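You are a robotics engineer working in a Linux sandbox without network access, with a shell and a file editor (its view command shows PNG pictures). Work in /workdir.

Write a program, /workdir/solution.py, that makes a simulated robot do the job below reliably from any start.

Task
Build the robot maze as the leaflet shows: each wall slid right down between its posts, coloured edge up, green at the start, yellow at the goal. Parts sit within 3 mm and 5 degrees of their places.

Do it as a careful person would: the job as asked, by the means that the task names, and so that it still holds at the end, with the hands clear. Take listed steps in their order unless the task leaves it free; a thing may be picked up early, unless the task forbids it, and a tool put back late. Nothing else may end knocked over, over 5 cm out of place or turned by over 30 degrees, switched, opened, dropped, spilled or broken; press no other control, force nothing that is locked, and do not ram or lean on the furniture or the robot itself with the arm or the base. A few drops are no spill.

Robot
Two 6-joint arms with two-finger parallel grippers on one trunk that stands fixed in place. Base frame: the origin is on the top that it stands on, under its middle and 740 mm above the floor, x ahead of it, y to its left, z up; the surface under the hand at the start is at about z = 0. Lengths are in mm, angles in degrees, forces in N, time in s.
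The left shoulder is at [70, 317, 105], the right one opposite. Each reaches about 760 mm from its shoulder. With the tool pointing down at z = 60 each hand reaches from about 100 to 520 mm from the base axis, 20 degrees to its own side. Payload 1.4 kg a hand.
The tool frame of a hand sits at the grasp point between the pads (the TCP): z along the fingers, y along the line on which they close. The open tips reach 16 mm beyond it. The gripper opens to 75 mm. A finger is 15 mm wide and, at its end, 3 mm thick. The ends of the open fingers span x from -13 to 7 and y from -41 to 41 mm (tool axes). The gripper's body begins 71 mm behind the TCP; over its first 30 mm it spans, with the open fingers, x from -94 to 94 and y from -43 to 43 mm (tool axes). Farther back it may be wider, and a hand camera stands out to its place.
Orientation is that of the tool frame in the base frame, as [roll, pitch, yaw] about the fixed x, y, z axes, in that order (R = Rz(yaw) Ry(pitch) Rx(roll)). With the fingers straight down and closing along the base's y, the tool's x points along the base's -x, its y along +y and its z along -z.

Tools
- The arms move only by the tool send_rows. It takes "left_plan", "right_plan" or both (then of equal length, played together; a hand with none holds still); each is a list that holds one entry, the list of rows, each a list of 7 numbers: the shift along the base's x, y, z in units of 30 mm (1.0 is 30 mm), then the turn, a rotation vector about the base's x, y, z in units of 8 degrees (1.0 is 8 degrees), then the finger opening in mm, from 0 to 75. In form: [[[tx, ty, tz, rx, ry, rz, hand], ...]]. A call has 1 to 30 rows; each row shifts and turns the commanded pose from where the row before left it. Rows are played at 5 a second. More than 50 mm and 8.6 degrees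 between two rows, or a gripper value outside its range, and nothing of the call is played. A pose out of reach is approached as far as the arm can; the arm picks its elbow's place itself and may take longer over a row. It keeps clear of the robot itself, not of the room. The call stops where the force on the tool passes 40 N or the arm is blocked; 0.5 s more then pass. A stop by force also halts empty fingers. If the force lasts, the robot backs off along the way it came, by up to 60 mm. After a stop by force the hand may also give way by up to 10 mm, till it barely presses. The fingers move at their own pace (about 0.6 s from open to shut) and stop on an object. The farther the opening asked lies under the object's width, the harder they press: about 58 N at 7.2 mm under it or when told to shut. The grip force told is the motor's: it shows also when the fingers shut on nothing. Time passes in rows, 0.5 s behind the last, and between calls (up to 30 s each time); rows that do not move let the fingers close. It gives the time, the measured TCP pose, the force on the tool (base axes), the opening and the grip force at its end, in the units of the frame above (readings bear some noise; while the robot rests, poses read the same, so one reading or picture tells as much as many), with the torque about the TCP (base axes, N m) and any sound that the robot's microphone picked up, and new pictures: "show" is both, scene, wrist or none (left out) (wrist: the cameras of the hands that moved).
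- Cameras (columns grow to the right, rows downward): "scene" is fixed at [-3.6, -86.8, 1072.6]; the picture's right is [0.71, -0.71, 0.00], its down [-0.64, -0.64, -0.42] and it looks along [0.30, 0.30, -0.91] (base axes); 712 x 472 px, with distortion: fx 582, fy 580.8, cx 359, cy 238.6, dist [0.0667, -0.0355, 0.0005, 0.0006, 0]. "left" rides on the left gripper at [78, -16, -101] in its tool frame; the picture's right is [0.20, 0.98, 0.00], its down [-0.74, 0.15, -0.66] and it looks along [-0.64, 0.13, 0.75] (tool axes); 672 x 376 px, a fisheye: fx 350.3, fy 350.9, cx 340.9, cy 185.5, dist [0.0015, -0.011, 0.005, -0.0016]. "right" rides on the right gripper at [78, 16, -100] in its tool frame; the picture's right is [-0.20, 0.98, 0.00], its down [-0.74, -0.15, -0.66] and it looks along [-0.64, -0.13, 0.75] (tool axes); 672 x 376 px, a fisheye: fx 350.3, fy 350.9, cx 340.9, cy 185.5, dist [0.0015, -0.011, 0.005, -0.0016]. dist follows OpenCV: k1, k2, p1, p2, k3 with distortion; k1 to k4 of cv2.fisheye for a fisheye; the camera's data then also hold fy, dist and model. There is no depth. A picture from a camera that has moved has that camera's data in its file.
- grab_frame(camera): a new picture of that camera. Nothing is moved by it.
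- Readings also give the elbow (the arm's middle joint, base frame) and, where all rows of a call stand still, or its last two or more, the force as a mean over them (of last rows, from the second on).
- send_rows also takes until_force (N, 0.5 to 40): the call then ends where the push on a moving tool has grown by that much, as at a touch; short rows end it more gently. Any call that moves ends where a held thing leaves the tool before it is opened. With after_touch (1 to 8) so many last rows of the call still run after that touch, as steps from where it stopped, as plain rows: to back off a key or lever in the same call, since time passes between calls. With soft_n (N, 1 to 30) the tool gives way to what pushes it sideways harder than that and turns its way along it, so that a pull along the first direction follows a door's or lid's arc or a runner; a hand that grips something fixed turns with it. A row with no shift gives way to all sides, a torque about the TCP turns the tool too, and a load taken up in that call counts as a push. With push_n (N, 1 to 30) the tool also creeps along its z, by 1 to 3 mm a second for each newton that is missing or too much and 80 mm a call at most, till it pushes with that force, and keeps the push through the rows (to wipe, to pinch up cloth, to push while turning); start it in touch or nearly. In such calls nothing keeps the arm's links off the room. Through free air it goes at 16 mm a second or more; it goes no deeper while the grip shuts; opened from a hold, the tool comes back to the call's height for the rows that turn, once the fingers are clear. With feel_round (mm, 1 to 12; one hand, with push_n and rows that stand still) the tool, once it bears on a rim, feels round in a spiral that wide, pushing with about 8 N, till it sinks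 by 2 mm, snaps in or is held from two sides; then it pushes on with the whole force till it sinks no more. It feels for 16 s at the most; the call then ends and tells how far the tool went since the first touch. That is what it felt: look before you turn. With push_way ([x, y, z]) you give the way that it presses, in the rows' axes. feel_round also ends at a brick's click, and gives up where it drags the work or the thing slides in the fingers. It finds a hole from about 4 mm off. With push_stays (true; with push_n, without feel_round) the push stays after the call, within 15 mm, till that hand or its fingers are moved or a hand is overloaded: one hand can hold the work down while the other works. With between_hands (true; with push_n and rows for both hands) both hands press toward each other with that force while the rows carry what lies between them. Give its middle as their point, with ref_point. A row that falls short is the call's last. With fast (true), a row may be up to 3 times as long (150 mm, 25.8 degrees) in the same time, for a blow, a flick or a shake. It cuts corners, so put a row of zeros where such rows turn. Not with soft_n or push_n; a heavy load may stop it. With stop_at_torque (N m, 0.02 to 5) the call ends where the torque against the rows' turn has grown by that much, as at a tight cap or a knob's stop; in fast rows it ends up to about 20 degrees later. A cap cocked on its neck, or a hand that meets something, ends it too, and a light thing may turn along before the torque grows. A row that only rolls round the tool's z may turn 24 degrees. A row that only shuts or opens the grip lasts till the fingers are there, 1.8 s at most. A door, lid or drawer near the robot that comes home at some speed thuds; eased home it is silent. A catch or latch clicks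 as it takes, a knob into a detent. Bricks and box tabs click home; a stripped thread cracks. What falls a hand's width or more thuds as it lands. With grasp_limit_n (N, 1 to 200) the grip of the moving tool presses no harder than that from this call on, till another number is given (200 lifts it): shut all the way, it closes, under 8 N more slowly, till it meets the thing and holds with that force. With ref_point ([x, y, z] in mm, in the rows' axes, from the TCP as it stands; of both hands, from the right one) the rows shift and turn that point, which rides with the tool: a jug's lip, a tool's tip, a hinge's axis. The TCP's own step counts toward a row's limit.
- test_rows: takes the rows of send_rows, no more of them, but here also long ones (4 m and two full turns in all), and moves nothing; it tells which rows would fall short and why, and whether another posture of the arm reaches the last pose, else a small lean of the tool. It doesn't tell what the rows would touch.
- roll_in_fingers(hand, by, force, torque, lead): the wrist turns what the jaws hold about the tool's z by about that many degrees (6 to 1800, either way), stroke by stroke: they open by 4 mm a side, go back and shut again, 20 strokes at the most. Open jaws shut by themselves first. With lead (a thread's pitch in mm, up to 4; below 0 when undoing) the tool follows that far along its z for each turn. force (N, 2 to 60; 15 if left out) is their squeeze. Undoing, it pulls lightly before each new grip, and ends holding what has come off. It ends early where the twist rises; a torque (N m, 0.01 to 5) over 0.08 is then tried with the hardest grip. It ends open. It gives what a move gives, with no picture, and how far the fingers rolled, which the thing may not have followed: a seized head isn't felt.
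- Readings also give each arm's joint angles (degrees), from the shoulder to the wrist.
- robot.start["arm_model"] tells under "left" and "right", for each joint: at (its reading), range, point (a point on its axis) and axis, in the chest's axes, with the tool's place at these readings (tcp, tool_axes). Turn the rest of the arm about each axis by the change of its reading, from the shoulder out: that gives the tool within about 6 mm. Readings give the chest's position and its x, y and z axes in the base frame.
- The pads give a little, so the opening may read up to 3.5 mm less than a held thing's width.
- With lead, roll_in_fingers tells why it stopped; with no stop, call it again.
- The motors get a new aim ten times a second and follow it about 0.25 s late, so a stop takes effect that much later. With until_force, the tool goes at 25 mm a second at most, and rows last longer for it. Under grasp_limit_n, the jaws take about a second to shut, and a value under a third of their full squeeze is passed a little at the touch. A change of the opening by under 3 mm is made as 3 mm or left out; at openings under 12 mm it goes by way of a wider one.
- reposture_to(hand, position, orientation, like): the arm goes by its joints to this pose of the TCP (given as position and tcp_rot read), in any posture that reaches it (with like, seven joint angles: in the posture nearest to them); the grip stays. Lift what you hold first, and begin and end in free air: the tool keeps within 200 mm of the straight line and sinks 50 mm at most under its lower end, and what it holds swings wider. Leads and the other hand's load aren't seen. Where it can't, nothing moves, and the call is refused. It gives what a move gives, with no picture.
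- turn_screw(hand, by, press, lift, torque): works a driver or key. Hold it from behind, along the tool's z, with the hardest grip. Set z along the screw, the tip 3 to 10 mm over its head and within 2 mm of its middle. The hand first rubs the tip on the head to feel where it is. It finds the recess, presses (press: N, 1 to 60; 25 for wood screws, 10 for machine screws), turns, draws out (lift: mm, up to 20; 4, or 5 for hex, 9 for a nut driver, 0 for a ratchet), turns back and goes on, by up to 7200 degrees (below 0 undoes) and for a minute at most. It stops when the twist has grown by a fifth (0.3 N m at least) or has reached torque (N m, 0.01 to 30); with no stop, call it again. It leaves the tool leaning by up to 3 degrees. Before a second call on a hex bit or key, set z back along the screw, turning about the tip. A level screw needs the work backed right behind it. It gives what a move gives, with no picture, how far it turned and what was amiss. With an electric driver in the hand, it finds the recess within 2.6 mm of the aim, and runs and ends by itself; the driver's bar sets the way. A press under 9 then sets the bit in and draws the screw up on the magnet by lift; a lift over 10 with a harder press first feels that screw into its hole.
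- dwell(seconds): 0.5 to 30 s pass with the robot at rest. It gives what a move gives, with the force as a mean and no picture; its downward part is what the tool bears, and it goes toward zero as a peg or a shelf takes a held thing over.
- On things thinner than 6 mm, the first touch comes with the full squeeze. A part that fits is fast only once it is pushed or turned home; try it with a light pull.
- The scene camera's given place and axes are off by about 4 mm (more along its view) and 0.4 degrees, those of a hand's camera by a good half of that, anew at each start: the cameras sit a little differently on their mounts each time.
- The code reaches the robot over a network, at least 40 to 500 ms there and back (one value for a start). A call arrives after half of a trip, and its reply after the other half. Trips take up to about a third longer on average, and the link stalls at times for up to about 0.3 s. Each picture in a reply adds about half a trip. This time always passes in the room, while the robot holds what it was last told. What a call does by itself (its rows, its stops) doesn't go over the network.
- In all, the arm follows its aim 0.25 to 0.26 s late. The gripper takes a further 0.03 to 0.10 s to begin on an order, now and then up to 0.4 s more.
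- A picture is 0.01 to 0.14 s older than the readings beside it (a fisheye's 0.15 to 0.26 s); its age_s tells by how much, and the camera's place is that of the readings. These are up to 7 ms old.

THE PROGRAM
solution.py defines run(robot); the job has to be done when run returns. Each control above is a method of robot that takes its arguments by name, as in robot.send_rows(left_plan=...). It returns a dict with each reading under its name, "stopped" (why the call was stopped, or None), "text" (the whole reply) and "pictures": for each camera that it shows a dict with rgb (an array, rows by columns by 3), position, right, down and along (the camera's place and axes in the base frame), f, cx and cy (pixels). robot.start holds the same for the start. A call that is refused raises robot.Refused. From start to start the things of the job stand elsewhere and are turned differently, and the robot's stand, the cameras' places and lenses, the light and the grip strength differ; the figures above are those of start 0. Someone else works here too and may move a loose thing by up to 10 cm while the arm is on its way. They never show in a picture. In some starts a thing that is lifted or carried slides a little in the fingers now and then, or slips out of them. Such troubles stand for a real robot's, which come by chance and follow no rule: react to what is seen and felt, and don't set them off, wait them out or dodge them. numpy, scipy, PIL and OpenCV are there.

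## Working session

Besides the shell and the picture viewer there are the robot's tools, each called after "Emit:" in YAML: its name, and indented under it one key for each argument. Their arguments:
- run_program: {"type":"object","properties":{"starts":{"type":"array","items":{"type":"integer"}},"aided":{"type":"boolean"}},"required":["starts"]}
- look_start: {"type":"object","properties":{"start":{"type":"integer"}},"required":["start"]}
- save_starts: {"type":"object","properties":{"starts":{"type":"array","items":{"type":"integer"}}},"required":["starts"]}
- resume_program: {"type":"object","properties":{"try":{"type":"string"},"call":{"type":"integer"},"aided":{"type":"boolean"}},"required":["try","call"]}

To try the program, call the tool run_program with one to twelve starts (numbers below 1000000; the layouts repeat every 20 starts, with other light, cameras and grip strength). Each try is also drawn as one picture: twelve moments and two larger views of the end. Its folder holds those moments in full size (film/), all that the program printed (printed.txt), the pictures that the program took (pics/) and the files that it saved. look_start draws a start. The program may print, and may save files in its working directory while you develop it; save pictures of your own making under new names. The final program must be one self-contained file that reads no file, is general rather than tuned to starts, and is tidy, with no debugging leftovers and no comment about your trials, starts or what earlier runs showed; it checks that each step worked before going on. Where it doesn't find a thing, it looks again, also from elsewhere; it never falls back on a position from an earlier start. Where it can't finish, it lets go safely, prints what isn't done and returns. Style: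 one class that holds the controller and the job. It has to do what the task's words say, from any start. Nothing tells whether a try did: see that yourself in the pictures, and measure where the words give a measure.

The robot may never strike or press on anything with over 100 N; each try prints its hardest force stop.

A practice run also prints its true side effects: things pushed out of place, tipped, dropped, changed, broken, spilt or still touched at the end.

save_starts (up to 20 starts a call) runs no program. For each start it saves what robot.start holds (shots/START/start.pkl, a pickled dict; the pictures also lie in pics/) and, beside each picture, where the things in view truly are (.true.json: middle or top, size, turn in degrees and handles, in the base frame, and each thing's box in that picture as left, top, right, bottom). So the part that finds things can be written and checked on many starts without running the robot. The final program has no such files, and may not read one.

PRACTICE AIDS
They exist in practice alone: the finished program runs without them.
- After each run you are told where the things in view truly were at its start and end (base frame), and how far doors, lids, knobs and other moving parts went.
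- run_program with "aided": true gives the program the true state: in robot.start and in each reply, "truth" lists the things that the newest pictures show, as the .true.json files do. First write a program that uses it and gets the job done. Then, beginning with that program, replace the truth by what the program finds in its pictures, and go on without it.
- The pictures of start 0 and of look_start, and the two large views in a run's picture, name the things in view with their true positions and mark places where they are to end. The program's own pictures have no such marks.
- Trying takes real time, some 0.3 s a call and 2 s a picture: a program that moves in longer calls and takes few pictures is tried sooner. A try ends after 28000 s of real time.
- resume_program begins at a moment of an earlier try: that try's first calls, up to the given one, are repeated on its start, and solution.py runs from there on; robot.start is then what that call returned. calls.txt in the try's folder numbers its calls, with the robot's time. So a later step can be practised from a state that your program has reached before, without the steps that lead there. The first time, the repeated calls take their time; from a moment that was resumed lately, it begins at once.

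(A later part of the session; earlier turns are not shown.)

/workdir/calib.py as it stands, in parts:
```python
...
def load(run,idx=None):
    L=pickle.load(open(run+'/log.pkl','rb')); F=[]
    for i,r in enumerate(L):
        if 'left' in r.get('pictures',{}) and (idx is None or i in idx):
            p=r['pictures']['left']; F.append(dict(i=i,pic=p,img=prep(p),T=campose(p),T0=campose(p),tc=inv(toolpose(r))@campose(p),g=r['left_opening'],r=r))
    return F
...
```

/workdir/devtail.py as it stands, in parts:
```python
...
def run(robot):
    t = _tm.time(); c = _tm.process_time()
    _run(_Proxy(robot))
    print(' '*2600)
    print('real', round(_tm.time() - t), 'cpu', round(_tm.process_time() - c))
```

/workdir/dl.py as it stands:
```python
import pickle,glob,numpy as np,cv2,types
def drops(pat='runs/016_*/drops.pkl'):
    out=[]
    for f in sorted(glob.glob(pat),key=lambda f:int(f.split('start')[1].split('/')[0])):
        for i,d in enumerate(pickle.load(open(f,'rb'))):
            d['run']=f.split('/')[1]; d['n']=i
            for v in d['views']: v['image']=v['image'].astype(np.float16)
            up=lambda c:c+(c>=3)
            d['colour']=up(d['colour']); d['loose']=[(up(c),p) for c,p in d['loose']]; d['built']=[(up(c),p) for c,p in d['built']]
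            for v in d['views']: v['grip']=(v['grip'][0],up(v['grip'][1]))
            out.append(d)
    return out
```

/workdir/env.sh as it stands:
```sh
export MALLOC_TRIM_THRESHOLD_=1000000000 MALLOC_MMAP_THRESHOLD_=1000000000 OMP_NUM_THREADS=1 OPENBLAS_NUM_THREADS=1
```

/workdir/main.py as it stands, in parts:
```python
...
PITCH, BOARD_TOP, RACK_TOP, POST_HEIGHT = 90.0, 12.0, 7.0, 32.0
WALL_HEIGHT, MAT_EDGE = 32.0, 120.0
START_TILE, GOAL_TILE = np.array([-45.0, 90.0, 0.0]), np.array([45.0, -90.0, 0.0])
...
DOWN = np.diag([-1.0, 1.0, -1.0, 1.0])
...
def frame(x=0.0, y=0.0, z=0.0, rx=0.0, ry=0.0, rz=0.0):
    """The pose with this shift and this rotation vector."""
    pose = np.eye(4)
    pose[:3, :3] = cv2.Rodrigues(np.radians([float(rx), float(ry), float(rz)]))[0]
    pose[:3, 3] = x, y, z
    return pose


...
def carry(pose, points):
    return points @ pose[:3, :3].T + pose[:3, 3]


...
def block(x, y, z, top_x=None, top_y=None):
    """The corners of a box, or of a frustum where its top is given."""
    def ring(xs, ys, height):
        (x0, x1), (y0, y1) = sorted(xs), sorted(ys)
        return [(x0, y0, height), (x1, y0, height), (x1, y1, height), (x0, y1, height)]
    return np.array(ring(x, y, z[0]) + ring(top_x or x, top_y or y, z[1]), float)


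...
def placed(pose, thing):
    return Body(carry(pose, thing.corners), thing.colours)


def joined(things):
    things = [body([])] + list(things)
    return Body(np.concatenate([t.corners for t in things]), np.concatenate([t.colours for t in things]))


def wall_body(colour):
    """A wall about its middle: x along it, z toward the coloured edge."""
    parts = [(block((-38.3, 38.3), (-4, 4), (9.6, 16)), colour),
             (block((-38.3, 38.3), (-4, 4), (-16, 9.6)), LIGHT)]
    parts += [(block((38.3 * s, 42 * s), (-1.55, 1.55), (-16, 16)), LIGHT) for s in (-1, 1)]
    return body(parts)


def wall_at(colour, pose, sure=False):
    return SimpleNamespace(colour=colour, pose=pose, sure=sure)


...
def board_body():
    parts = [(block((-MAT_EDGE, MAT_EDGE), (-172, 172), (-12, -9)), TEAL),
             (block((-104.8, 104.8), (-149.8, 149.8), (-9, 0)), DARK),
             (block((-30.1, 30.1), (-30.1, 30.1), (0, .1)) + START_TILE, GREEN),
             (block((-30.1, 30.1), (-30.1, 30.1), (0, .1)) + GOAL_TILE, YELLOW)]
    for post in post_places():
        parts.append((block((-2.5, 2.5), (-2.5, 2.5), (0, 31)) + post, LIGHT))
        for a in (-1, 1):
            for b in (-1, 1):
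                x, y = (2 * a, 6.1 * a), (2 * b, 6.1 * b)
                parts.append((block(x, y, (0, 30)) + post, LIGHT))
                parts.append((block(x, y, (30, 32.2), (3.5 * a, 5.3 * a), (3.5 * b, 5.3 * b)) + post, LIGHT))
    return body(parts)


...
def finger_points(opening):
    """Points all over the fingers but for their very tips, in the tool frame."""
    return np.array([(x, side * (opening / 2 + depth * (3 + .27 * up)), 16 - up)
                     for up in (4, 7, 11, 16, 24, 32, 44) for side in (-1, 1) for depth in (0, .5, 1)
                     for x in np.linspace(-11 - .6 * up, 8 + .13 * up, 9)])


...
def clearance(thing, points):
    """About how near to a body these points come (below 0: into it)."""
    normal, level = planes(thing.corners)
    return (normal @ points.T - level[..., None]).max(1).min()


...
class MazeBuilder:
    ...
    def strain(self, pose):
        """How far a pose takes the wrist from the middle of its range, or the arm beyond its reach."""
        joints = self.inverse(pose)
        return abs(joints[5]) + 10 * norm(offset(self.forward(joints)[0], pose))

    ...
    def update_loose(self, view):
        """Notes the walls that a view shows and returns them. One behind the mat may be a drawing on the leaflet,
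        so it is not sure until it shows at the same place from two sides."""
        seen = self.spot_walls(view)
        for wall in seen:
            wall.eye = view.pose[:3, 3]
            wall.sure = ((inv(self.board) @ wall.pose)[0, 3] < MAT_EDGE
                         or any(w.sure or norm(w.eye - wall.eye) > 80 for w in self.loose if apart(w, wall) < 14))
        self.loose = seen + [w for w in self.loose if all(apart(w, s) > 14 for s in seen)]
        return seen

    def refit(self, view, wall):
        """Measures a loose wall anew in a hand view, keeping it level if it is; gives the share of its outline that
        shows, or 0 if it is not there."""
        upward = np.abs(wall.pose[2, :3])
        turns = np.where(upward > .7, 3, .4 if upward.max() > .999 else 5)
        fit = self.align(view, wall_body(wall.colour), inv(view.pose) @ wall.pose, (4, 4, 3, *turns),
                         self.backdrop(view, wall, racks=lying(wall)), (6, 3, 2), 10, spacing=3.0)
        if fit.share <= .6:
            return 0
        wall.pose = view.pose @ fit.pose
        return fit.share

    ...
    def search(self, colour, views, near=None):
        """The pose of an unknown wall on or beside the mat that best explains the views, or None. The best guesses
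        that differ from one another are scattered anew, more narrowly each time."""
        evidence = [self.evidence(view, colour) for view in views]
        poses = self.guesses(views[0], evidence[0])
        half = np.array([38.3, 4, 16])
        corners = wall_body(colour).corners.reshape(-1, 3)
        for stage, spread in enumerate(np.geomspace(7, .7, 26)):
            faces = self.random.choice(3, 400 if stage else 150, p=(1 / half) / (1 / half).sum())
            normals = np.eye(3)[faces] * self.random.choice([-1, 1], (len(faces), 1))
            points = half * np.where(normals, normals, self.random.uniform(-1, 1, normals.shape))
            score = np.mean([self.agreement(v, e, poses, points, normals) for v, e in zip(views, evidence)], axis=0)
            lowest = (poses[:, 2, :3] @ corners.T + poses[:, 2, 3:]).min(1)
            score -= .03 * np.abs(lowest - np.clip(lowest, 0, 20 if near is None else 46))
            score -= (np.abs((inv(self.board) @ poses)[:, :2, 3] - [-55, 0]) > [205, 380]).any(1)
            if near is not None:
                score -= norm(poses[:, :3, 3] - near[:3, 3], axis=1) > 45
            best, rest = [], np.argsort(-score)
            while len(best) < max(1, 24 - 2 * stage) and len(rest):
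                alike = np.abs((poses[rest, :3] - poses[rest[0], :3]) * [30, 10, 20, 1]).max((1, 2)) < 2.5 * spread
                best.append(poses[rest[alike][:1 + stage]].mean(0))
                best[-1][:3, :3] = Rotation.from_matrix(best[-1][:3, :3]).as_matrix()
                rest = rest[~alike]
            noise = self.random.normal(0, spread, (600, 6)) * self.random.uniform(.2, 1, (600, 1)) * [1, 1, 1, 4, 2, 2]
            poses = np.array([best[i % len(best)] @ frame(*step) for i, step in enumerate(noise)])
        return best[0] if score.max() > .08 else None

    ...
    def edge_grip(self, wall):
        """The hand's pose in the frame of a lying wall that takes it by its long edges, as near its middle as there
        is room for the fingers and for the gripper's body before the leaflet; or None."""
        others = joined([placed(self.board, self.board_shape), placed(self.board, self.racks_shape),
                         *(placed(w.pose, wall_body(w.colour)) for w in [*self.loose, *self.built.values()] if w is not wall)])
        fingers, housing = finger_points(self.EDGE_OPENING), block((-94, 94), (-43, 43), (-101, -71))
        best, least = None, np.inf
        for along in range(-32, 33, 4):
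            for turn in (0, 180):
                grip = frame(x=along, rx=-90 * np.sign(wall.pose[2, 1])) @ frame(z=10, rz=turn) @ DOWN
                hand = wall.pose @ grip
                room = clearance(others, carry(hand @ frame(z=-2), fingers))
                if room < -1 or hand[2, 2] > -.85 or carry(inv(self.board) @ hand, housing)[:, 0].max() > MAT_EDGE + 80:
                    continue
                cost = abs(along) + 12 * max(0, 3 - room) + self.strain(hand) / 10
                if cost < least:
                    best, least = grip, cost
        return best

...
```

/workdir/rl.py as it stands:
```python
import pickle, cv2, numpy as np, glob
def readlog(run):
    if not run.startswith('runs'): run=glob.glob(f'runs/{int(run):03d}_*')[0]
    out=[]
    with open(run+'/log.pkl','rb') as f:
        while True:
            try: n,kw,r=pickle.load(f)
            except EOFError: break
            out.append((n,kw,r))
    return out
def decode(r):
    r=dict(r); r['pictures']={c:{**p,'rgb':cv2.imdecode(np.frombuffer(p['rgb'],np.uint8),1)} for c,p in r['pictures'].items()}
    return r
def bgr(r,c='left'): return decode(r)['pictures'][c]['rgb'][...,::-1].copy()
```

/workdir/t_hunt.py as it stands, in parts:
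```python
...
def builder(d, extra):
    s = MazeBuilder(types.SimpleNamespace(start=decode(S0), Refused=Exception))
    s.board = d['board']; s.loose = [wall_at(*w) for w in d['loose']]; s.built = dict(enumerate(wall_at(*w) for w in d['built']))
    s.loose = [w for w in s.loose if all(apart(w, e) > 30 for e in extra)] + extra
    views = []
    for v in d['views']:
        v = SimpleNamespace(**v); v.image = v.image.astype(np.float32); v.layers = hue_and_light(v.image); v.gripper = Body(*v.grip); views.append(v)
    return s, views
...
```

View /workdir/tmp/a.png

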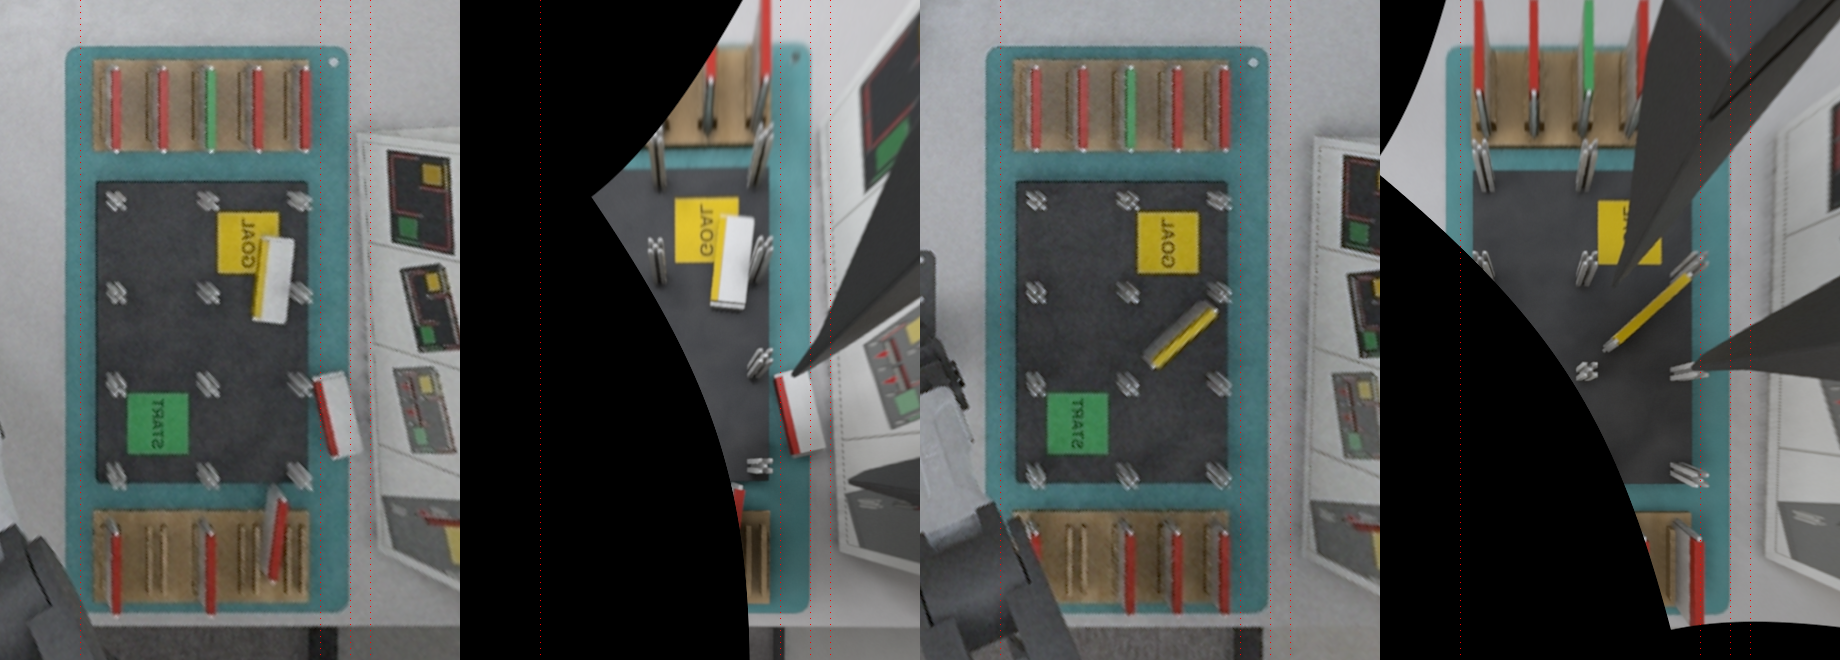

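```bash
cd /workdir && source env.sh && python - <<'E'
s=open('main.py').read()
def rep(a,b,n=1):
    global s
    assert s.count(a)==n,(s.count(a),a)
    s=s.replace(a,b)
rep("WALL_HEIGHT, MAT_EDGE = 32.0, 120.0","WALL_HEIGHT, MAT_X = 32.0, (-135.0, 148.0)")
rep("block((-MAT_EDGE, MAT_EDGE),","block(MAT_X,",2)
rep("One behind the mat may be a drawing","One behind the board may be a drawing")
rep("[0, 3] < MAT_EDGE\n","[0, 3] < 120\n")
rep("housing)[:, 0].max() > MAT_EDGE + 80","housing)[:, 0].max() > MAT_X[1] + 55")
rep("- [-55, 0]) > [205, 380]","- [-40, 0]) > [215, 380]")
rep("for along in range(-32, 33, 4):","for along in range(-42, 43, 3):")
open('main.py','w').write(s)
E
grep -n MAT_EDGE main.py; (python t_hunt.py 0 > tmp/h0.txt &  python t_hunt.py 1 > tmp/h1.txt; wait); cat tmp/h0.txt tmp/h1.txt | sort -n | grep -v stands
```

```text
0 90 [-1.  -0.3  2.   0.3 -0.1] lying [0.99, 0.96, 0.99, 0.96] (15, 62) 13.5
1 90 [-0.1 -0.6  2.3 -0.3  0. ] lying [1.0, 1.0, 1.0, 0.98] (0, 63) 13.8
3 90 [-1.1 -0.5  2.7 -0.2  0. ] lying [0.96, 0.98, 0.96, 0.9] (-18, 65) 10.9
4 109 [-1.  -1.   1.4 -0.4  0.2] lying [0.84, 0.0, 0.99, 0.98] None 11.3
5 73 [ 0.3  0.1 -0.7  0.3 -9.4] lying [0.93, 0.89, 1.0, 0.99] None 10.2
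9 99 None [] 0
10 111 [ 16.6   8.9   5.9  -0.5 -34.9] lying [0.82, 0.96, 0.99, 0.99] (-30, 49) 12.3
11 84 [-0.3  0.   0.9 -0.2 -0.6] lying [0.92, 0.91, 0.98, 0.99] (18, 3) 13.4
12 109 [-0.1 -0.1  1.2  0.   0.1] lying [0.0, 0.87, 0.99, 0.97] (-12, 112) 10.6
13 108 [-0.1 -1.4  1.2  0.2  1.1] lying [0.85, 0.88, 0.99, 1.0] (33, 106) 13.7
14 73 [-0.8 -1.1  0.6  0.  -4.3] lying [0.8, 0.93, 0.96, 0.98] (33, 23) 9.2
15 84 [-1.  -0.4  0.3  0.5  6. ] lying [0.99, 0.99, 0.99, 0.99] (0, 43) 10.0
17 90 [-0.3  0.3  0.6  0.5  0. ] lying [1.0, 1.0, 1.0, 1.0] (0, 42) 10.4
20 80 [ 0.7 -0.1 -3.6 -0.   9.9] lying [1.0, 0.94, 1.0, 0.99] None 10.2
23 90 [ 0.3  0.6  0.2  0.4 -0.3] lying [1.0, 1.0, 0.99, 0.99] (-3, 115) 10.7
24 71 [-1.3 -0.4  0.9 -0.3 -1.8] lying [0.83, 0.0, 1.0, 0.99] (-39, 134) 9.3
25 90 [ 0.5  0.5 -1.   0.2  0. ] lying [1.0, 0.99, 1.0, 0.99] (15, 41) 9.2
27 110 [-0.4 -0.3  1.7 -0.6  1.8] lying [0.8, 0.9, 0.97, 0.98] None 10.0
28 71 [ 0.3  1.5 -1.4  0.3 -2.2] lying [0.92, 0.86, 0.96, 0.99] None 9.3
29 90 [ 0.9 -0.3 -0.9  0.1 -0.1] lying [1.0, 0.99, 1.0, 0.99] (-6, 2) 8.9
30 107 [-1.1 -0.8  1.5 -0.2  0.1] lying [0.73, 0.72, 0.99, 0.98] (0, 13) 9.6
31 70 [ 0.4  0.6  0.8  0.1 -1.2] lying [0.77, 0.0, 1.0, 0.98] (42, 77) 9.5
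34 109 [-0.4  0.3  1.3  0.5  0.3] lying [0.85, 0.0, 0.99, 0.99] (27, 114) 8.4
35 90 [-0.9 -0.1  1.4 -0.4 -0.3] lying [1.0, 1.0, 1.0, 0.99] (0, 60) 7.1
```

```bash
cd /workdir && source env.sh && cat > t_room.py <<'E'
from t_hunt import *
D=drops(); R=pickle.load(open('tmp/res.pkl','rb'))
for k in (4,5,28,13,20,27):
    d=D[k]; s,views=builder(d,[]); w=wall_at(d['colour'],R[k])
    for v in views[:0:-1]: s.refit(v,w)
    for alone in (0,1):
        others = joined([placed(s.board, s.board_shape), placed(s.board, s.racks_shape),*(placed(x.pose, wall_body(x.colour)) for x in [*s.loose*(1-alone), *s.built.values()])])
        F=finger_points(40)
        for turn in (0,180):
            r=[clearance(others,carry(w.pose@frame(x=a, rx=-90*np.sign(w.pose[2,1]))@frame(z=12,rz=turn)@DOWN,F)) for a in range(-45,46,6)]
            print(k,alone,turn,np.round(r).astype(int),round(s.strain(w.pose@frame(rx=-90*np.sign(w.pose[2,1]))@frame(z=12,rz=turn)@DOWN)))
E
python t_room.py
```

```text
4 0 0 [-3 -3 -3 -3 -3 -3 -3 -3 -3 -3 -3 -3 -3 -3 -3 -1] 142
4 0 180 [-3 -3 -3 -3 -3 -3 -3 -3 -3 -3 -3 -3 -3 -3 -3 -3] 52
4 1 0 [-1 -1 -1 -1 -1 -1 -1 -1 -1 -1 -1 -1 -1 -1 -1  2] 142
4 1 180 [ 2 -1 -1 -1 -1 -1 -1 -1 -1 -1 -1 -1 -1 -1 -1 -1] 52
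5 0 0 [ 1  1  1  1  1  1  1  0 -1 -2 -1 -2 -2 -2 -2 -1] 35
5 0 180 [ 1  1  1  1  1  1  1  1  1  1  0 -2 -1 -2 -2 -2] 109
5 1 0 [ 1  1  1  1  1  1  1  0 -1 -2 -1 -2 -2 -2 -2 -1] 35
5 1 180 [ 1  1  1  1  1  1  1  1  1  1  0 -2 -1 -2 -2 -2] 109
28 0 0 [-3 -3 -3 -3 -3 -3 -3 -3 -3 -3 -3 -3 -3 -3 -3 -2] 38
28 0 180 [-3 -3 -3 -3 -3 -3 -3 -3 -3 -3 -3 -3 -3 -3 -3 -3] 229
28 1 0 [ 0 -2 -2 -2 -2 -2 -2 -2 -2 -2 -2 -2 -2 -2 -2  0] 38
28 1 180 [ 0  0 -2 -2 -2 -2 -2 -2 -2 -2 -2 -2 -2 -2 -2 -2] 229
13 0 0 [-4 -4 -4 -4 -4 -4 -4 -4 -3 -3 -3 -3  0  0 -1 -2] 110
13 0 180 [-4 -4 -4 -4 -4 -4 -4 -4 -4 -3 -3 -3 -3 -3 -3 -2] 59
13 1 0 [-2 -1 -2 -2 -2 -2 -2 -2 -2 -2 -1  3  3  0 -1 -2] 110
13 1 180 [-2 -2 -1 -2 -2 -2 -2 -2 -2 -2 -2  0  3  3  3 -2] 59
20 0 0 [-4 -4 -4 -4 -4 -4 -4 -4 -4 -4 -4 -4 -4 -4 -4 -4] 34
20 0 180 [-4 -4 -4 -4 -4 -4 -4 -4 -4 -4 -4 -4 -4 -4 -4 -4] 250
20 1 0 [-4 -4 -4 -4 -4 -4 -4 -4 -4 -4 -4 -4 -4 -4 -4 -4] 34
20 1 180 [-4 -4 -4 -4 -4 -4 -4 -4 -4 -4 -4 -4 -4 -4 -4 -4] 250
27 0 0 [-3 -4 -4 -2 -4 -2 -2 -2 -2 -2 -2 -2 -2 -2 -3 -4] 309
27 0 180 [-3 -4 -4 -3 -3 -4 -3 -3 -2 -2 -2 -2 -2 -2 -2 -2] 33
27 1 0 [-2 -2 -2 -2 -2 -2 -2 -2 -2 -2 -2 -2 -2 -2 -2 -2] 309
27 1 180 [-2 -2 -2 -2 -2 -2 -2 -2 -2 -2 -2 -2 -2 -2 -2 -2] 33
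```

```bash
cd /workdir && source env.sh && python - <<'E'
s=open('main.py').read()
def rep(a,b,n=1):
    global s
    assert s.count(a)==n,(s.count(a),a)
    s=s.replace(a,b)
rep("for along in range(-42, 43, 3):","for along in range(-45, 46, 3):")
rep("if room < -1 or","if room < -.3 or")
rep("upward.max() > .999 else 5)","upward.max() > .999 else 3)")
open('main.py','w').write(s)
E
sed -i "s/^    print(' '\*2600)/    print(' '*1500)/" devtail.py
cat main.py devtail.py faults2.py > solution.py && python -c "import solution"
```

```text
(no output)
```

Emit:
run_program:
  starts: [2,4,8,9,10,11,12,13,14,15]
  aided: true

```text
start 2: the program ran to its end; ended at 590 s after 232 calls; force stops 0; side effects: none; picture: runs/018_start2/film.png
truly, at the start (base frame, mm): red-topped wall middle [238.0, 506.0, 23.0], turned -90.0 degrees; red-topped wall middle [284.0, 54.0, 23.0], turned -90.0 degrees; red-topped wall middle [330.0, 506.0, 23.0], turned -90.0 degrees; red-topped wall middle [376.0, 54.0, 23.0], turned -90.0 degrees; yellow-topped wall middle [284.0, 506.0, 23.0], turned -90.0 degrees; green-topped wall middle [330.0, 54.0, 23.0], turned -90.0 degrees; red-topped wall middle [376.0, 506.0, 23.0], turned -90.0 degrees; red-topped wall middle [422.0, 506.0, 23.0], turned -90.0 degrees; red-topped wall middle [238.0, 54.0, 23.0], turned -90.0 degrees; red-topped wall middle [422.0, 54.0, 23.0], turned -90.0 degrees; red scrap tray middle [315.0, -185.0, 13.0], turned -90.0 degrees; new servo middle [275.0, -470.0, 24.0], turned -82.0 degrees; leaflet middle [587.0, -450.0, 133.0], turned -90.0 degrees; burnt servo middle [405.0, -565.0, 24.0], turned -102.0 degrees; scanner head middle [284.0, -565.0, 19.0], turned -75.0 degrees
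truly, at the end (base frame, mm): red-topped wall middle [285.0, 325.0, 28.0], turned -180.0 degrees; red-topped wall middle [285.0, 145.0, 28.0], turned 0.0 degrees; red-topped wall middle [375.0, 415.0, 28.0], turned -179.0 degrees; red-topped wall middle [375.0, 235.0, 28.0], turned 0.0 degrees; yellow-topped wall middle [420.0, 190.0, 28.0], turned 90.0 degrees; green-topped wall middle [285.0, 415.0, 28.0], turned 0.0 degrees; red-topped wall middle [420.0, 370.0, 28.0], turned -90.0 degrees; red-topped wall middle [420.0, 280.0, 28.0], turned 90.0 degrees; red-topped wall middle [240.0, 280.0, 28.0], turned -90.0 degrees; red-topped wall middle [240.0, 190.0, 28.0], turned -90.0 degrees; red scrap tray middle [315.0, -185.0, 13.0], turned -90.0 degrees; new servo middle [275.0, -470.0, 24.0], turned -82.0 degrees; leaflet middle [587.0, -450.0, 133.0], turned -90.0 degrees; burnt servo middle [405.0, -565.0, 24.0], turned -102.0 degrees; scanner head middle [284.0, -565.0, 19.0], turned -75.0 degrees
True
  gauge [ 0.84 -0.09 37.27  0.2  -0.06 -0.19] [0.6, 1.8, 2.0]
   [call 220 send_rows t=566.1]
  held [ 0.65  0.67 12.88  0.3  -0.81  0.57] 0.92 140 True
  gauge [-1.21 -0.47 35.54  0.41  0.37  0.12] [-0.4, 1.7, 0.6]
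   [call 221 send_rows t=569.1]
  held [ 0.59  0.7  12.96  0.29 -0.86  0.51] 0.92 148 True
  gauge [ 0.25  0.98 38.45  0.47 -0.46  0.07] [1.0, 0.7, 2.0]
   [call 222 send_rows t=571.4]
  held [ 0.59  0.7  12.99  0.37 -0.7   0.53] 0.93 130 True
  gauge [-0.16  0.08 19.61  0.27 -0.06  0.09] [0.5, 0.2, 1.8]
   [call 224 send_rows t=574.6]
  held [ 0.76  0.73 12.93  0.34 -0.38  0.47] 0.9 106 True
  gauge [-0.14  0.17 -0.36  0.43  0.39  0.17] [-0.1, 1.2, 7.0]
   [call 227 send_rows t=578.8]
  in place left [0.33 0.56 0.38 0.22 0.91 0.6 ] 0.98
   [call 228 send_rows t=585.0]
   [call 229 grab_frame t=None]
  board [332.4 277.5  12.   -0.    0.   -0.1] [np.float64(1.0), np.float64(1.0)]
  TRUTH []
  walls []
   [call 232 send_rows t=590.1]
The maze is built.
                                                                                                                                                                                                                                                                                                                                                                                                                                                                                                                                                                                                                                                                                                                                                                                                                                                                                                                                                                                                                                                                                                                                                                                                                                                                                                                                                                                                                                                                                                                                                            
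real 413 cpu 59

start 4: the program ran to its end; ended at 529 s after 215 calls; force stops 0; side effects: none; picture: runs/018_start4/film.png
truly, at the start (base frame, mm): red-topped wall middle [238.0, 506.0, 23.0], turned -90.0 degrees; red-topped wall middle [284.0, 54.0, 23.0], turned -90.0 degrees; red-topped wall middle [330.0, 506.0, 23.0], turned -90.0 degrees; red-topped wall middle [376.0, 54.0, 23.0], turned -90.0 degrees; yellow-topped wall middle [284.0, 506.0, 23.0], turned -90.0 degrees; green-topped wall middle [330.0, 54.0, 23.0], turned -90.0 degrees; red-topped wall middle [376.0, 506.0, 23.0], turned -90.0 degrees; red-topped wall middle [422.0, 506.0, 23.0], turned -90.0 degrees; red-topped wall middle [238.0, 54.0, 23.0], turned -90.0 degrees; red-topped wall middle [422.0, 54.0, 23.0], turned -90.0 degrees; red scrap tray middle [315.0, -185.0, 13.0], turned -90.0 degrees; new servo middle [275.0, -470.0, 24.0], turned -82.0 degrees; leaflet middle [587.0, -450.0, 133.0], turned -90.0 degrees; burnt servo middle [405.0, -565.0, 24.0], turned -102.0 degrees; scanner head middle [284.0, -565.0, 19.0], turned -75.0 degrees
truly, at the end (base frame, mm): red-topped wall middle [285.0, 325.0, 28.0], turned -180.0 degrees; red-topped wall middle [285.0, 145.0, 28.0], turned 0.0 degrees; red-topped wall middle [375.0, 415.0, 28.0], turned -180.0 degrees; red-topped wall middle [375.0, 235.0, 28.0], turned 0.0 degrees; yellow-topped wall middle [420.0, 190.0, 28.0], turned 91.0 degrees; green-topped wall middle [285.0, 415.0, 28.0], turned 0.0 degrees; red-topped wall middle [420.0, 370.0, 28.0], turned -89.0 degrees; red-topped wall middle [420.0, 280.0, 28.0], turned 90.0 degrees; red-topped wall middle [240.0, 280.0, 28.0], turned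 -90.0 degrees; red-topped wall middle [240.0, 190.0, 28.0], turned -90.0 degrees; red scrap tray middle [315.0, -185.0, 13.0], turned -90.0 degrees; new servo middle [275.0, -470.0, 24.0], turned -82.0 degrees; leaflet middle [587.0, -450.0, 133.0], turned -90.0 degrees; burnt servo middle [405.0, -565.0, 24.0], turned -102.0 degrees; scanner head middle [284.0, -565.0, 19.0], turned -75.0 degrees
 [ 1.86 -0.04  8.63 -0.04 -1.03  0.37] 0.92 115 True
  grip 7.2 51.3
   [call 203 send_rows t=506.3]
  held [ 1.54 -0.03  8.89  0.38 -1.33  0.47] 0.91 162 True
  gauge [ 1.27 -0.17 44.89  0.73 -0.39  0.13] [0.9, 1.1, 1.6]
   [call 204 send_rows t=508.8]
  held [ 1.54  0.02  8.94  0.45 -1.28  0.33] 0.91 160 True
  gauge [ 0.7   0.55 38.36  0.24  0.23  0.05] [-0.3, -0.5, 1.6]
   [call 205 send_rows t=511.1]
  held [ 1.72  0.02  8.71  0.46 -1.03  0.21] 0.91 139 True
  gauge [ 0.34  0.26 19.33  0.47  0.41  0.23] [-0.1, 0.5, 1.6]
   [call 207 send_rows t=514.1]
  held [ 1.7   0.2   8.84  0.55 -0.88 -0.11] 0.89 116 True
  gauge [0.12 0.3  0.06 0.95 0.8  0.49] [1.2, 0.2, 9.5]
   [call 210 send_rows t=518.0]
  in place left [0.13 0.23 0.87 0.4  0.6  0.65] 0.99
   [call 211 send_rows t=524.3]
   [call 212 grab_frame t=None]
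  board [321.5 284.7  12.   -0.    0.    0. ] [np.float64(0.99), np.float64(0.99)]
  TRUTH []
  walls []
   [call 215 send_rows t=529.3]
The maze is built.
                                                                                                                                                                                                                                                                                                                                                                                                                                                                                                                                                                                                                                                                                                                                                                                                                                                                                                                                                                                                                                                                                                                                                                                                                                                                                                                                                                                                                                                                                                                                                            
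real 379 cpu 57

start 8: the program ran to its end; ended at 638 s after 241 calls; force stops 0; side effects: none; picture: runs/018_start8/film.png
truly, at the start (base frame, mm): red-topped wall middle [238.0, 506.0, 23.0], turned -90.0 degrees; red-topped wall middle [284.0, 54.0, 23.0], turned -90.0 degrees; red-topped wall middle [330.0, 506.0, 23.0], turned -90.0 degrees; red-topped wall middle [376.0, 54.0, 23.0], turned -90.0 degrees; yellow-topped wall middle [284.0, 506.0, 23.0], turned -90.0 degrees; green-topped wall middle [330.0, 54.0, 23.0], turned -90.0 degrees; red-topped wall middle [376.0, 506.0, 23.0], turned -90.0 degrees; red-topped wall middle [422.0, 506.0, 23.0], turned -90.0 degrees; red-topped wall middle [238.0, 54.0, 23.0], turned -90.0 degrees; red-topped wall middle [422.0, 54.0, 23.0], turned -90.0 degrees; red scrap tray middle [315.0, -185.0, 13.0], turned -90.0 degrees; new servo middle [275.0, -470.0, 24.0], turned -82.0 degrees; leaflet middle [587.0, -450.0, 133.0], turned -90.0 degrees; burnt servo middle [405.0, -565.0, 24.0], turned -102.0 degrees; scanner head middle [284.0, -565.0, 19.0], turned -75.0 degrees
truly, at the end (base frame, mm): red-topped wall middle [240.0, 280.0, 28.0], turned -90.0 degrees; red-topped wall middle [285.0, 145.0, 28.0], turned 0.0 degrees; red-topped wall middle [285.0, 325.0, 28.0], turned -180.0 degrees; red-topped wall middle [375.0, 235.0, 28.0], turned 0.0 degrees; yellow-topped wall middle [420.0, 190.0, 28.0], turned 91.0 degrees; green-topped wall middle [285.0, 415.0, 28.0], turned 0.0 degrees; red-topped wall middle [375.0, 415.0, 28.0], turned -180.0 degrees; red-topped wall middle [420.0, 370.0, 28.0], turned -90.0 degrees; red-topped wall middle [240.0, 190.0, 28.0], turned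 -90.0 degrees; red-topped wall middle [420.0, 280.0, 28.0], turned -90.0 degrees; red scrap tray middle [315.0, -185.0, 13.0], turned -90.0 degrees; new servo middle [275.0, -470.0, 24.0], turned -82.0 degrees; leaflet middle [587.0, -450.0, 133.0], turned -90.0 degrees; burnt servo middle [405.0, -565.0, 24.0], turned -102.0 degrees; scanner head middle [284.0, -565.0, 19.0], turned -75.0 degrees
-0.32 -1.64 13.79 -0.03 -0.57  0.12] 0.94 99 True
  grip 7.2 54.4
   [call 229 send_rows t=613.1]
  held [-0.88 -1.6  14.52  0.39 -0.91  0.28] 0.94 148 True
  gauge [-0.41 -0.01 48.32  1.12 -1.12  0.01] [1.3, 0.0, 1.5]
   [call 230 send_rows t=616.0]
  held [-0.85 -1.61 14.5   0.44 -0.84  0.29] 0.94 144 True
  gauge [ 0.37  0.21 36.85  0.17  0.11  0.08] [0.4, 0.4, 1.7]
   [call 231 send_rows t=618.2]
  held [-0.71 -1.66 14.38  0.48 -0.57  0.32] 0.94 126 True
  gauge [ 0.39  0.14 20.69  0.39  0.35  0.06] [0.1, -0.1, 1.9]
   [call 233 send_rows t=621.5]
  held [-0.64 -1.69 14.27  0.41 -0.45  0.4 ] 0.9 99 True
  gauge [-0.06  0.11  0.29  0.92  0.9  -0.01] [1.7, -0.5, 8.1]
   [call 236 send_rows t=626.0]
  in place left [0.3  0.37 1.18 0.51 0.7  0.61] 0.99
   [call 237 send_rows t=632.2]
   [call 238 grab_frame t=None]
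  board [329.1 279.3  12.   -0.    0.    0.1] [np.float64(0.99), np.float64(0.99)]
  TRUTH []
  walls []
   [call 241 send_rows t=637.9]
The maze is built.
                                                                                                                                                                                                                                                                                                                                                                                                                                                                                                                                                                                                                                                                                                                                                                                                                                                                                                                                                                                                                                                                                                                                                                                                                                                                                                                                                                                                                                                                                                                                                            
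real 405 cpu 59

start 9: the program ran to its end; ended at 397 s after 129 calls; force stops 0; side effects: none; picture: runs/018_start9/film.png
truly, at the start (base frame, mm): red-topped wall middle [238.0, 506.0, 23.0], turned -90.0 degrees; red-topped wall middle [284.0, 54.0, 23.0], turned -90.0 degrees; red-topped wall middle [330.0, 506.0, 23.0], turned -90.0 degrees; red-topped wall middle [376.0, 54.0, 23.0], turned -90.0 degrees; yellow-topped wall middle [284.0, 506.0, 23.0], turned -90.0 degrees; green-topped wall middle [330.0, 54.0, 23.0], turned -90.0 degrees; red-topped wall middle [376.0, 506.0, 23.0], turned -90.0 degrees; red-topped wall middle [422.0, 506.0, 23.0], turned -90.0 degrees; red-topped wall middle [238.0, 54.0, 23.0], turned -90.0 degrees; red-topped wall middle [422.0, 54.0, 23.0], turned -90.0 degrees; red scrap tray middle [315.0, -185.0, 13.0], turned -90.0 degrees; new servo middle [275.0, -470.0, 24.0], turned -82.0 degrees; leaflet middle [587.0, -450.0, 133.0], turned -90.0 degrees; burnt servo middle [405.0, -565.0, 24.0], turned -102.0 degrees; scanner head middle [284.0, -565.0, 19.0], turned -75.0 degrees
truly, at the end (base frame, mm): red-topped wall middle [238.0, 506.0, 23.0], turned -90.0 degrees; red-topped wall middle [284.0, 54.0, 23.0], turned -90.0 degrees; red-topped wall middle [330.0, 506.0, 23.0], turned -90.0 degrees; red-topped wall middle [376.0, 54.0, 23.0], turned -90.0 degrees; yellow-topped wall middle [420.0, 190.0, 28.0], turned 90.0 degrees; green-topped wall middle [330.0, 54.0, 23.0], turned -90.0 degrees; red-topped wall middle [376.0, 505.0, 23.0], turned -89.0 degrees; red-topped wall middle [448.0, 365.0, 11.0], turned -90.0 degrees; red-topped wall middle [238.0, 54.0, 23.0], turned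 -90.0 degrees; red-topped wall middle [420.0, 280.0, 28.0], turned -90.0 degrees; leaflet middle [612.0, 279.0, 133.0], turned -89.0 degrees; red scrap tray middle [315.0, -185.0, 13.0], turned -90.0 degrees; new servo middle [275.0, -470.0, 24.0], turned -82.0 degrees; leaflet middle [587.0, -450.0, 133.0], turned -90.0 degrees; burnt servo middle [405.0, -565.0, 24.0], turned -102.0 degrees; scanner head middle [284.0, -565.0, 19.0], turned -75.0 degrees
, ('r', 236, 519, 90), ('r', 375, 69, 90), ('r', 284, 68, 90), ('r', 238, 68, 90), ('g', 330, 69, 90)]
   [call 111 send_rows t=369.6]
  in place left None 0.03
  edge_grip red [446.4 380.3  11.8] yaw 91 tilt 113 pitch 1 24
  edge_grip red [446.4 380.3  11.8] yaw 91 tilt 113 pitch 1 24
   [call 112 send_rows t=376.5]
   [call 113 send_rows t=377.8]
Wall 4: a pose was out of reach.
Wall 4: a pose was out of reach.
Wall 4: a pose was out of reach.
Wall 4: a pose was out of reach.
Wall 4: a pose was out of reach.
Stopped: a pose was out of reach.
Standing clear: a pose was out of reach.
Standing clear: a pose was out of reach.
Standing clear: a pose was out of reach.
Not done: the red wall at (90, 90) of step 2; the red wall at (45, 135) of step 3; the green wall at (-45, 135) of step 3; the red wall at (-45, 45) of step 4; the red wall at (45, -45) of step 4; the red wall at (-45, -135) of step 5; the red wall at (-90, 0) of step 6; the red wall at (-90, -90) of step 6.
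                                                                                                                                                                                                                                                                                                                                                                                                                                                                                                                                                                                                                                                                                                                                                                                                                                                                                                                                                                                                                                                                                                                                                                                                                                                                                                                                                                                                                                                                                                                                                            
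real 320 cpu 66

start 10: the program ran to its end; ended at 765 s after 263 calls; force stops 0; side effects: none; picture: runs/018_start10/film.png
truly, at the start (base frame, mm): red-topped wall middle [238.0, 506.0, 23.0], turned -90.0 degrees; red-topped wall middle [284.0, 54.0, 23.0], turned -90.0 degrees; red-topped wall middle [330.0, 506.0, 23.0], turned -90.0 degrees; red-topped wall middle [376.0, 54.0, 23.0], turned -90.0 degrees; yellow-topped wall middle [284.0, 506.0, 23.0], turned -90.0 degrees; green-topped wall middle [330.0, 54.0, 23.0], turned -90.0 degrees; red-topped wall middle [376.0, 506.0, 23.0], turned -90.0 degrees; red-topped wall middle [422.0, 506.0, 23.0], turned -90.0 degrees; red-topped wall middle [238.0, 54.0, 23.0], turned -90.0 degrees; red-topped wall middle [422.0, 54.0, 23.0], turned -90.0 degrees; red scrap tray middle [315.0, -185.0, 13.0], turned -90.0 degrees; new servo middle [275.0, -470.0, 24.0], turned -82.0 degrees; leaflet middle [587.0, -450.0, 133.0], turned -90.0 degrees; burnt servo middle [405.0, -565.0, 24.0], turned -102.0 degrees; scanner head middle [284.0, -565.0, 19.0], turned -75.0 degrees
truly, at the end (base frame, mm): red-topped wall middle [286.0, 325.0, 28.0], turned -180.0 degrees; red-topped wall middle [285.0, 145.0, 28.0], turned 0.0 degrees; red-topped wall middle [375.0, 415.0, 28.0], turned -180.0 degrees; red-topped wall middle [375.0, 235.0, 28.0], turned -180.0 degrees; yellow-topped wall middle [420.0, 190.0, 28.0], turned 90.0 degrees; green-topped wall middle [285.0, 415.0, 28.0], turned 0.0 degrees; red-topped wall middle [420.0, 370.0, 28.0], turned -90.0 degrees; red-topped wall middle [420.0, 280.0, 28.0], turned 90.0 degrees; red-topped wall middle [240.0, 280.0, 28.0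], turned -90.0 degrees; red-topped wall middle [240.0, 190.0, 28.0], turned -90.0 degrees; red scrap tray middle [315.0, -185.0, 13.0], turned -90.0 degrees; new servo middle [275.0, -470.0, 24.0], turned -82.0 degrees; leaflet middle [587.0, -450.0, 133.0], turned -90.0 degrees; burnt servo middle [405.0, -565.0, 24.0], turned -102.0 degrees; scanner head middle [284.0, -565.0, 19.0], turned -75.0 degrees
gauge [ 0.44  0.2  47.06  0.79 -0.35 -0.29] [1.5, 1.5, 1.3]
   [call 251 send_rows t=735.9]
  held [ 0.21  2.05 15.05  0.36 -0.49  0.33] 0.89 143 True
  gauge [ 1.61  0.64 36.85  0.3   0.01  0.26] [0.3, 0.7, 2.4]
   [call 252 send_rows t=739.3]
  held [ 0.27  2.05 15.05  0.39 -0.33  0.27] 0.89 138 True
  gauge [-0.51 -0.31 36.35  0.26 -0.06 -0.16] [0.7, -0.1, 2.7]
   [call 253 send_rows t=741.8]
  held [ 0.37  2.07 14.89  0.49 -0.12  0.15] 0.87 123 True
  gauge [-0.21 -0.41 20.6   0.19 -0.01 -0.07] [1.4, 0.2, 1.6]
   [call 255 send_rows t=745.7]
  held [ 0.7   2.05 14.43  0.58  0.15  0.09] 0.83 98 True
  gauge [-0.14 -0.26  0.46  0.62  0.54  0.01] [0.2, 1.0, 5.6]
   [call 258 send_rows t=750.9]
  in place left [-0.12  0.27  0.67  0.37  0.88  0.23] 0.99
   [call 259 send_rows t=757.5]
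   [call 260 grab_frame t=None]
  board [327.3 283.6  12.   -0.    0.   -0. ] [np.float64(0.98), np.float64(0.99)]
  TRUTH []
  walls []
   [call 263 send_rows t=764.3]
The maze is built.
                                                                                                                                                                                                                                                                                                                                                                                                                                                                                                                                                                                                                                                                                                                                                                                                                                                                                                                                                                                                                                                                                                                                                                                                                                                                                                                                                                                                                                                                                                                                                            
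real 458 cpu 65

start 11: the program ran to its end; ended at 555 s after 218 calls; force stops 0; side effects: none; picture: runs/018_start11/film.png
truly, at the start (base frame, mm): red-topped wall middle [238.0, 506.0, 23.0], turned -90.0 degrees; red-topped wall middle [284.0, 54.0, 23.0], turned -90.0 degrees; red-topped wall middle [330.0, 506.0, 23.0], turned -90.0 degrees; red-topped wall middle [376.0, 54.0, 23.0], turned -90.0 degrees; yellow-topped wall middle [284.0, 506.0, 23.0], turned -90.0 degrees; green-topped wall middle [330.0, 54.0, 23.0], turned -90.0 degrees; red-topped wall middle [376.0, 506.0, 23.0], turned -90.0 degrees; red-topped wall middle [422.0, 506.0, 23.0], turned -90.0 degrees; red-topped wall middle [238.0, 54.0, 23.0], turned -90.0 degrees; red-topped wall middle [422.0, 54.0, 23.0], turned -90.0 degrees; red scrap tray middle [315.0, -185.0, 13.0], turned -90.0 degrees; new servo middle [275.0, -470.0, 24.0], turned -82.0 degrees; leaflet middle [587.0, -450.0, 133.0], turned -90.0 degrees; burnt servo middle [405.0, -565.0, 24.0], turned -102.0 degrees; scanner head middle [284.0, -565.0, 19.0], turned -75.0 degrees
truly, at the end (base frame, mm): red-topped wall middle [240.0, 280.0, 28.0], turned 90.0 degrees; red-topped wall middle [285.0, 145.0, 28.0], turned 0.0 degrees; red-topped wall middle [285.0, 325.0, 28.0], turned -180.0 degrees; red-topped wall middle [375.0, 235.0, 28.0], turned 0.0 degrees; yellow-topped wall middle [420.0, 190.0, 28.0], turned 90.0 degrees; green-topped wall middle [285.0, 415.0, 28.0], turned 0.0 degrees; red-topped wall middle [375.0, 415.0, 28.0], turned -180.0 degrees; red-topped wall middle [420.0, 370.0, 28.0], turned -90.0 degrees; red-topped wall middle [240.0, 190.0, 28.0], turned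 -90.0 degrees; red-topped wall middle [420.0, 280.0, 28.0], turned -90.0 degrees; red scrap tray middle [315.0, -185.0, 13.0], turned -90.0 degrees; new servo middle [275.0, -470.0, 24.0], turned -82.0 degrees; leaflet middle [587.0, -450.0, 133.0], turned -90.0 degrees; burnt servo middle [405.0, -565.0, 24.0], turned -102.0 degrees; scanner head middle [284.0, -565.0, 19.0], turned -75.0 degrees; leaflet middle [588.0, 311.0, 133.0], turned -93.0 degrees
0.13 -1.63 14.    0.   -0.45  0.25] 0.9 96 True
  grip 7.4 52.1
   [call 206 send_rows t=530.5]
  held [ 0.38 -1.87 13.55  0.76 -0.23  0.38] 0.95 153 True
  gauge [ 0.91  0.47 47.13  0.9  -0.77 -0.24] [0.4, 0.5, 1.3]
   [call 207 send_rows t=533.2]
  held [ 0.33 -1.93 13.65  0.91 -0.28  0.52] 0.94 147 True
  gauge [ 0.02 -0.69 36.92  0.25  0.08 -0.06] [0.9, 0.4, 1.4]
   [call 208 send_rows t=535.3]
  held [ 0.44 -1.88 13.6   1.04 -0.01  0.39] 0.89 127 True
  gauge [ 0.07 -0.28 20.01  0.35  0.18 -0.01] [-0.1, -0.2, 1.7]
   [call 210 send_rows t=538.5]
  held [ 0.45 -1.71 13.67  1.13  0.03  0.12] 0.9 105 True
  gauge [ 0.08  0.14 -0.14  0.85  0.68  0.31] [1.9, -1.8, 8.5]
   [call 213 send_rows t=543.1]
  in place left [0.28 0.32 0.71 0.47 1.19 0.25] 0.98
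   [call 214 send_rows t=549.4]
   [call 215 grab_frame t=None]
  board [337.1 286.4  12.   -0.    0.   -0.3] [np.float64(0.99), np.float64(0.99)]
  TRUTH []
  walls []
   [call 218 send_rows t=554.7]
The maze is built.
                                                                                                                                                                                                                                                                                                                                                                                                                                                                                                                                                                                                                                                                                                                                                                                                                                                                                                                                                                                                                                                                                                                                                                                                                                                                                                                                                                                                                                                                                                                                                            
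real 395 cpu 60

start 12: the program ran to its end; ended at 588 s after 239 calls; force stops 0; side effects: none; picture: runs/018_start12/film.png
truly, at the start (base frame, mm): red-topped wall middle [238.0, 506.0, 23.0], turned -90.0 degrees; red-topped wall middle [284.0, 54.0, 23.0], turned -90.0 degrees; red-topped wall middle [330.0, 506.0, 23.0], turned -90.0 degrees; red-topped wall middle [376.0, 54.0, 23.0], turned -90.0 degrees; yellow-topped wall middle [284.0, 506.0, 23.0], turned -90.0 degrees; green-topped wall middle [330.0, 54.0, 23.0], turned -90.0 degrees; red-topped wall middle [376.0, 506.0, 23.0], turned -90.0 degrees; red-topped wall middle [422.0, 506.0, 23.0], turned -90.0 degrees; red-topped wall middle [238.0, 54.0, 23.0], turned -90.0 degrees; red-topped wall middle [422.0, 54.0, 23.0], turned -90.0 degrees; red scrap tray middle [315.0, -185.0, 13.0], turned -90.0 degrees; new servo middle [275.0, -470.0, 24.0], turned -82.0 degrees; leaflet middle [587.0, -450.0, 133.0], turned -90.0 degrees; burnt servo middle [405.0, -565.0, 24.0], turned -102.0 degrees; scanner head middle [284.0, -565.0, 19.0], turned -75.0 degrees
truly, at the end (base frame, mm): red-topped wall middle [285.0, 325.0, 28.0], turned -180.0 degrees; red-topped wall middle [285.0, 145.0, 28.0], turned 0.0 degrees; red-topped wall middle [375.0, 415.0, 28.0], turned -180.0 degrees; red-topped wall middle [375.0, 235.0, 28.0], turned 0.0 degrees; yellow-topped wall middle [420.0, 190.0, 28.0], turned 90.0 degrees; green-topped wall middle [285.0, 415.0, 28.0], turned 0.0 degrees; red-topped wall middle [420.0, 370.0, 28.0], turned -90.0 degrees; red-topped wall middle [420.0, 280.0, 28.0], turned 90.0 degrees; red-topped wall middle [240.0, 280.0, 28.0], turned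 -90.0 degrees; red-topped wall middle [240.0, 190.0, 28.0], turned -90.0 degrees; red scrap tray middle [315.0, -185.0, 13.0], turned -90.0 degrees; new servo middle [275.0, -470.0, 24.0], turned -82.0 degrees; leaflet middle [587.0, -450.0, 133.0], turned -90.0 degrees; burnt servo middle [405.0, -565.0, 24.0], turned -102.0 degrees; scanner head middle [284.0, -565.0, 19.0], turned -75.0 degrees
  gauge [ 1.15  0.58 35.44  0.57  0.3  -0.47] [0.6, 1.4, 1.7]
   [call 227 send_rows t=564.9]
  held [ 0.02 -1.59 12.17  0.78 -0.86  0.47] 0.89 138 True
  gauge [-0.9  -0.61 36.44  0.43 -0.22  0.16] [-0.4, 1.5, 1.2]
   [call 228 send_rows t=567.8]
  held [ 0.04 -1.6  12.15  0.83 -0.81  0.49] 0.89 139 True
  gauge [-0.4   0.03 37.26  0.47  0.43  0.  ] [1.5, 0.5, 1.7]
   [call 229 send_rows t=569.8]
  held [ 0.01 -1.56 12.2   0.96 -0.67  0.43] 0.89 124 True
  gauge [ 0.08 -0.3  19.71  0.58  0.5  -0.12] [1.6, -1.6, 0.8]
   [call 231 send_rows t=572.8]
  held [-0.05 -1.5  12.29  0.99 -0.57  0.4 ] 0.87 101 True
  gauge [ 0.15  0.22  0.14  0.78  0.75 -0.06] [-1.3, -0.8, 7.5]
   [call 234 send_rows t=576.7]
  in place left [0.4  0.3  0.84 0.9  1.24 0.53] 0.98
   [call 235 send_rows t=582.8]
   [call 236 grab_frame t=None]
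  board [326.8 287.5  12.   -0.    0.    0.2] [np.float64(0.98), np.float64(0.99)]
  TRUTH []
  walls []
   [call 239 send_rows t=587.7]
The maze is built.
                                                                                                                                                                                                                                                                                                                                                                                                                                                                                                                                                                                                                                                                                                                                                                                                                                                                                                                                                                                                                                                                                                                                                                                                                                                                                                                                                                                                                                                                                                                                                            
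real 407 cpu 61

start 13: the program ran to its end; ended at 647 s after 256 calls; force stops 0; side effects: none; picture: runs/018_start13/film.png
truly, at the start (base frame, mm): red-topped wall middle [206.0, 510.0, 23.0], turned 96.0 degrees; red-topped wall middle [234.0, 54.0, 23.0], turned -90.0 degrees; red-topped wall middle [280.0, 506.0, 23.0], turned -90.0 degrees; red-topped wall middle [326.0, 54.0, 23.0], turned -90.0 degrees; yellow-topped wall middle [234.0, 506.0, 23.0], turned -90.0 degrees; green-topped wall middle [280.0, 54.0, 23.0], turned -90.0 degrees; red-topped wall middle [326.0, 506.0, 23.0], turned -90.0 degrees; red-topped wall middle [372.0, 506.0, 23.0], turned -90.0 degrees; red-topped wall middle [188.0, 54.0, 23.0], turned -90.0 degrees; red-topped wall middle [372.0, 54.0, 23.0], turned -90.0 degrees; leaflet middle [537.0, -450.0, 133.0], turned -90.0 degrees; red scrap tray middle [265.0, -185.0, 13.0], turned -90.0 degrees; new servo middle [225.0, -470.0, 24.0], turned -82.0 degrees; burnt servo middle [355.0, -565.0, 24.0], turned -102.0 degrees; scanner head middle [234.0, -565.0, 19.0], turned -75.0 degrees
truly, at the end (base frame, mm): red-topped wall middle [235.0, 325.0, 28.0], turned 0.0 degrees; red-topped wall middle [235.0, 145.0, 28.0], turned 0.0 degrees; red-topped wall middle [325.0, 415.0, 28.0], turned -180.0 degrees; red-topped wall middle [325.0, 235.0, 28.0], turned 0.0 degrees; yellow-topped wall middle [370.0, 190.0, 28.0], turned 90.0 degrees; green-topped wall middle [235.0, 415.0, 28.0], turned 0.0 degrees; red-topped wall middle [370.0, 370.0, 28.0], turned -90.0 degrees; red-topped wall middle [370.0, 280.0, 28.0], turned 90.0 degrees; red-topped wall middle [190.0, 280.0, 28.0], turned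 -90.0 degrees; red-topped wall middle [190.0, 190.0, 28.0], turned -90.0 degrees; leaflet middle [537.0, -450.0, 133.0], turned -90.0 degrees; red scrap tray middle [265.0, -185.0, 13.0], turned -90.0 degrees; new servo middle [225.0, -470.0, 24.0], turned -82.0 degrees; burnt servo middle [355.0, -565.0, 24.0], turned -102.0 degrees; scanner head middle [234.0, -565.0, 19.0], turned -75.0 degrees
rue
  gauge [ 1.32 -0.56 49.97  0.62 -0.45 -0.41] [1.9, 0.1, 1.5]
   [call 244 send_rows t=623.5]
  held [ 1.37 -2.51 14.11  0.21 -0.65  0.39] 0.94 149 True
  gauge [-0.26  0.53 37.11  0.57 -0.09  0.52] [0.0, 2.0, 1.2]
   [call 245 send_rows t=626.4]
  held [ 1.34 -2.52 14.14  0.25 -0.65  0.37] 0.94 151 True
  gauge [ 0.32  0.47 37.26  0.36  0.24 -0.24] [1.7, 1.0, 1.8]
   [call 246 send_rows t=628.4]
  held [ 1.47 -2.55 14.05  0.33 -0.4   0.41] 0.91 132 True
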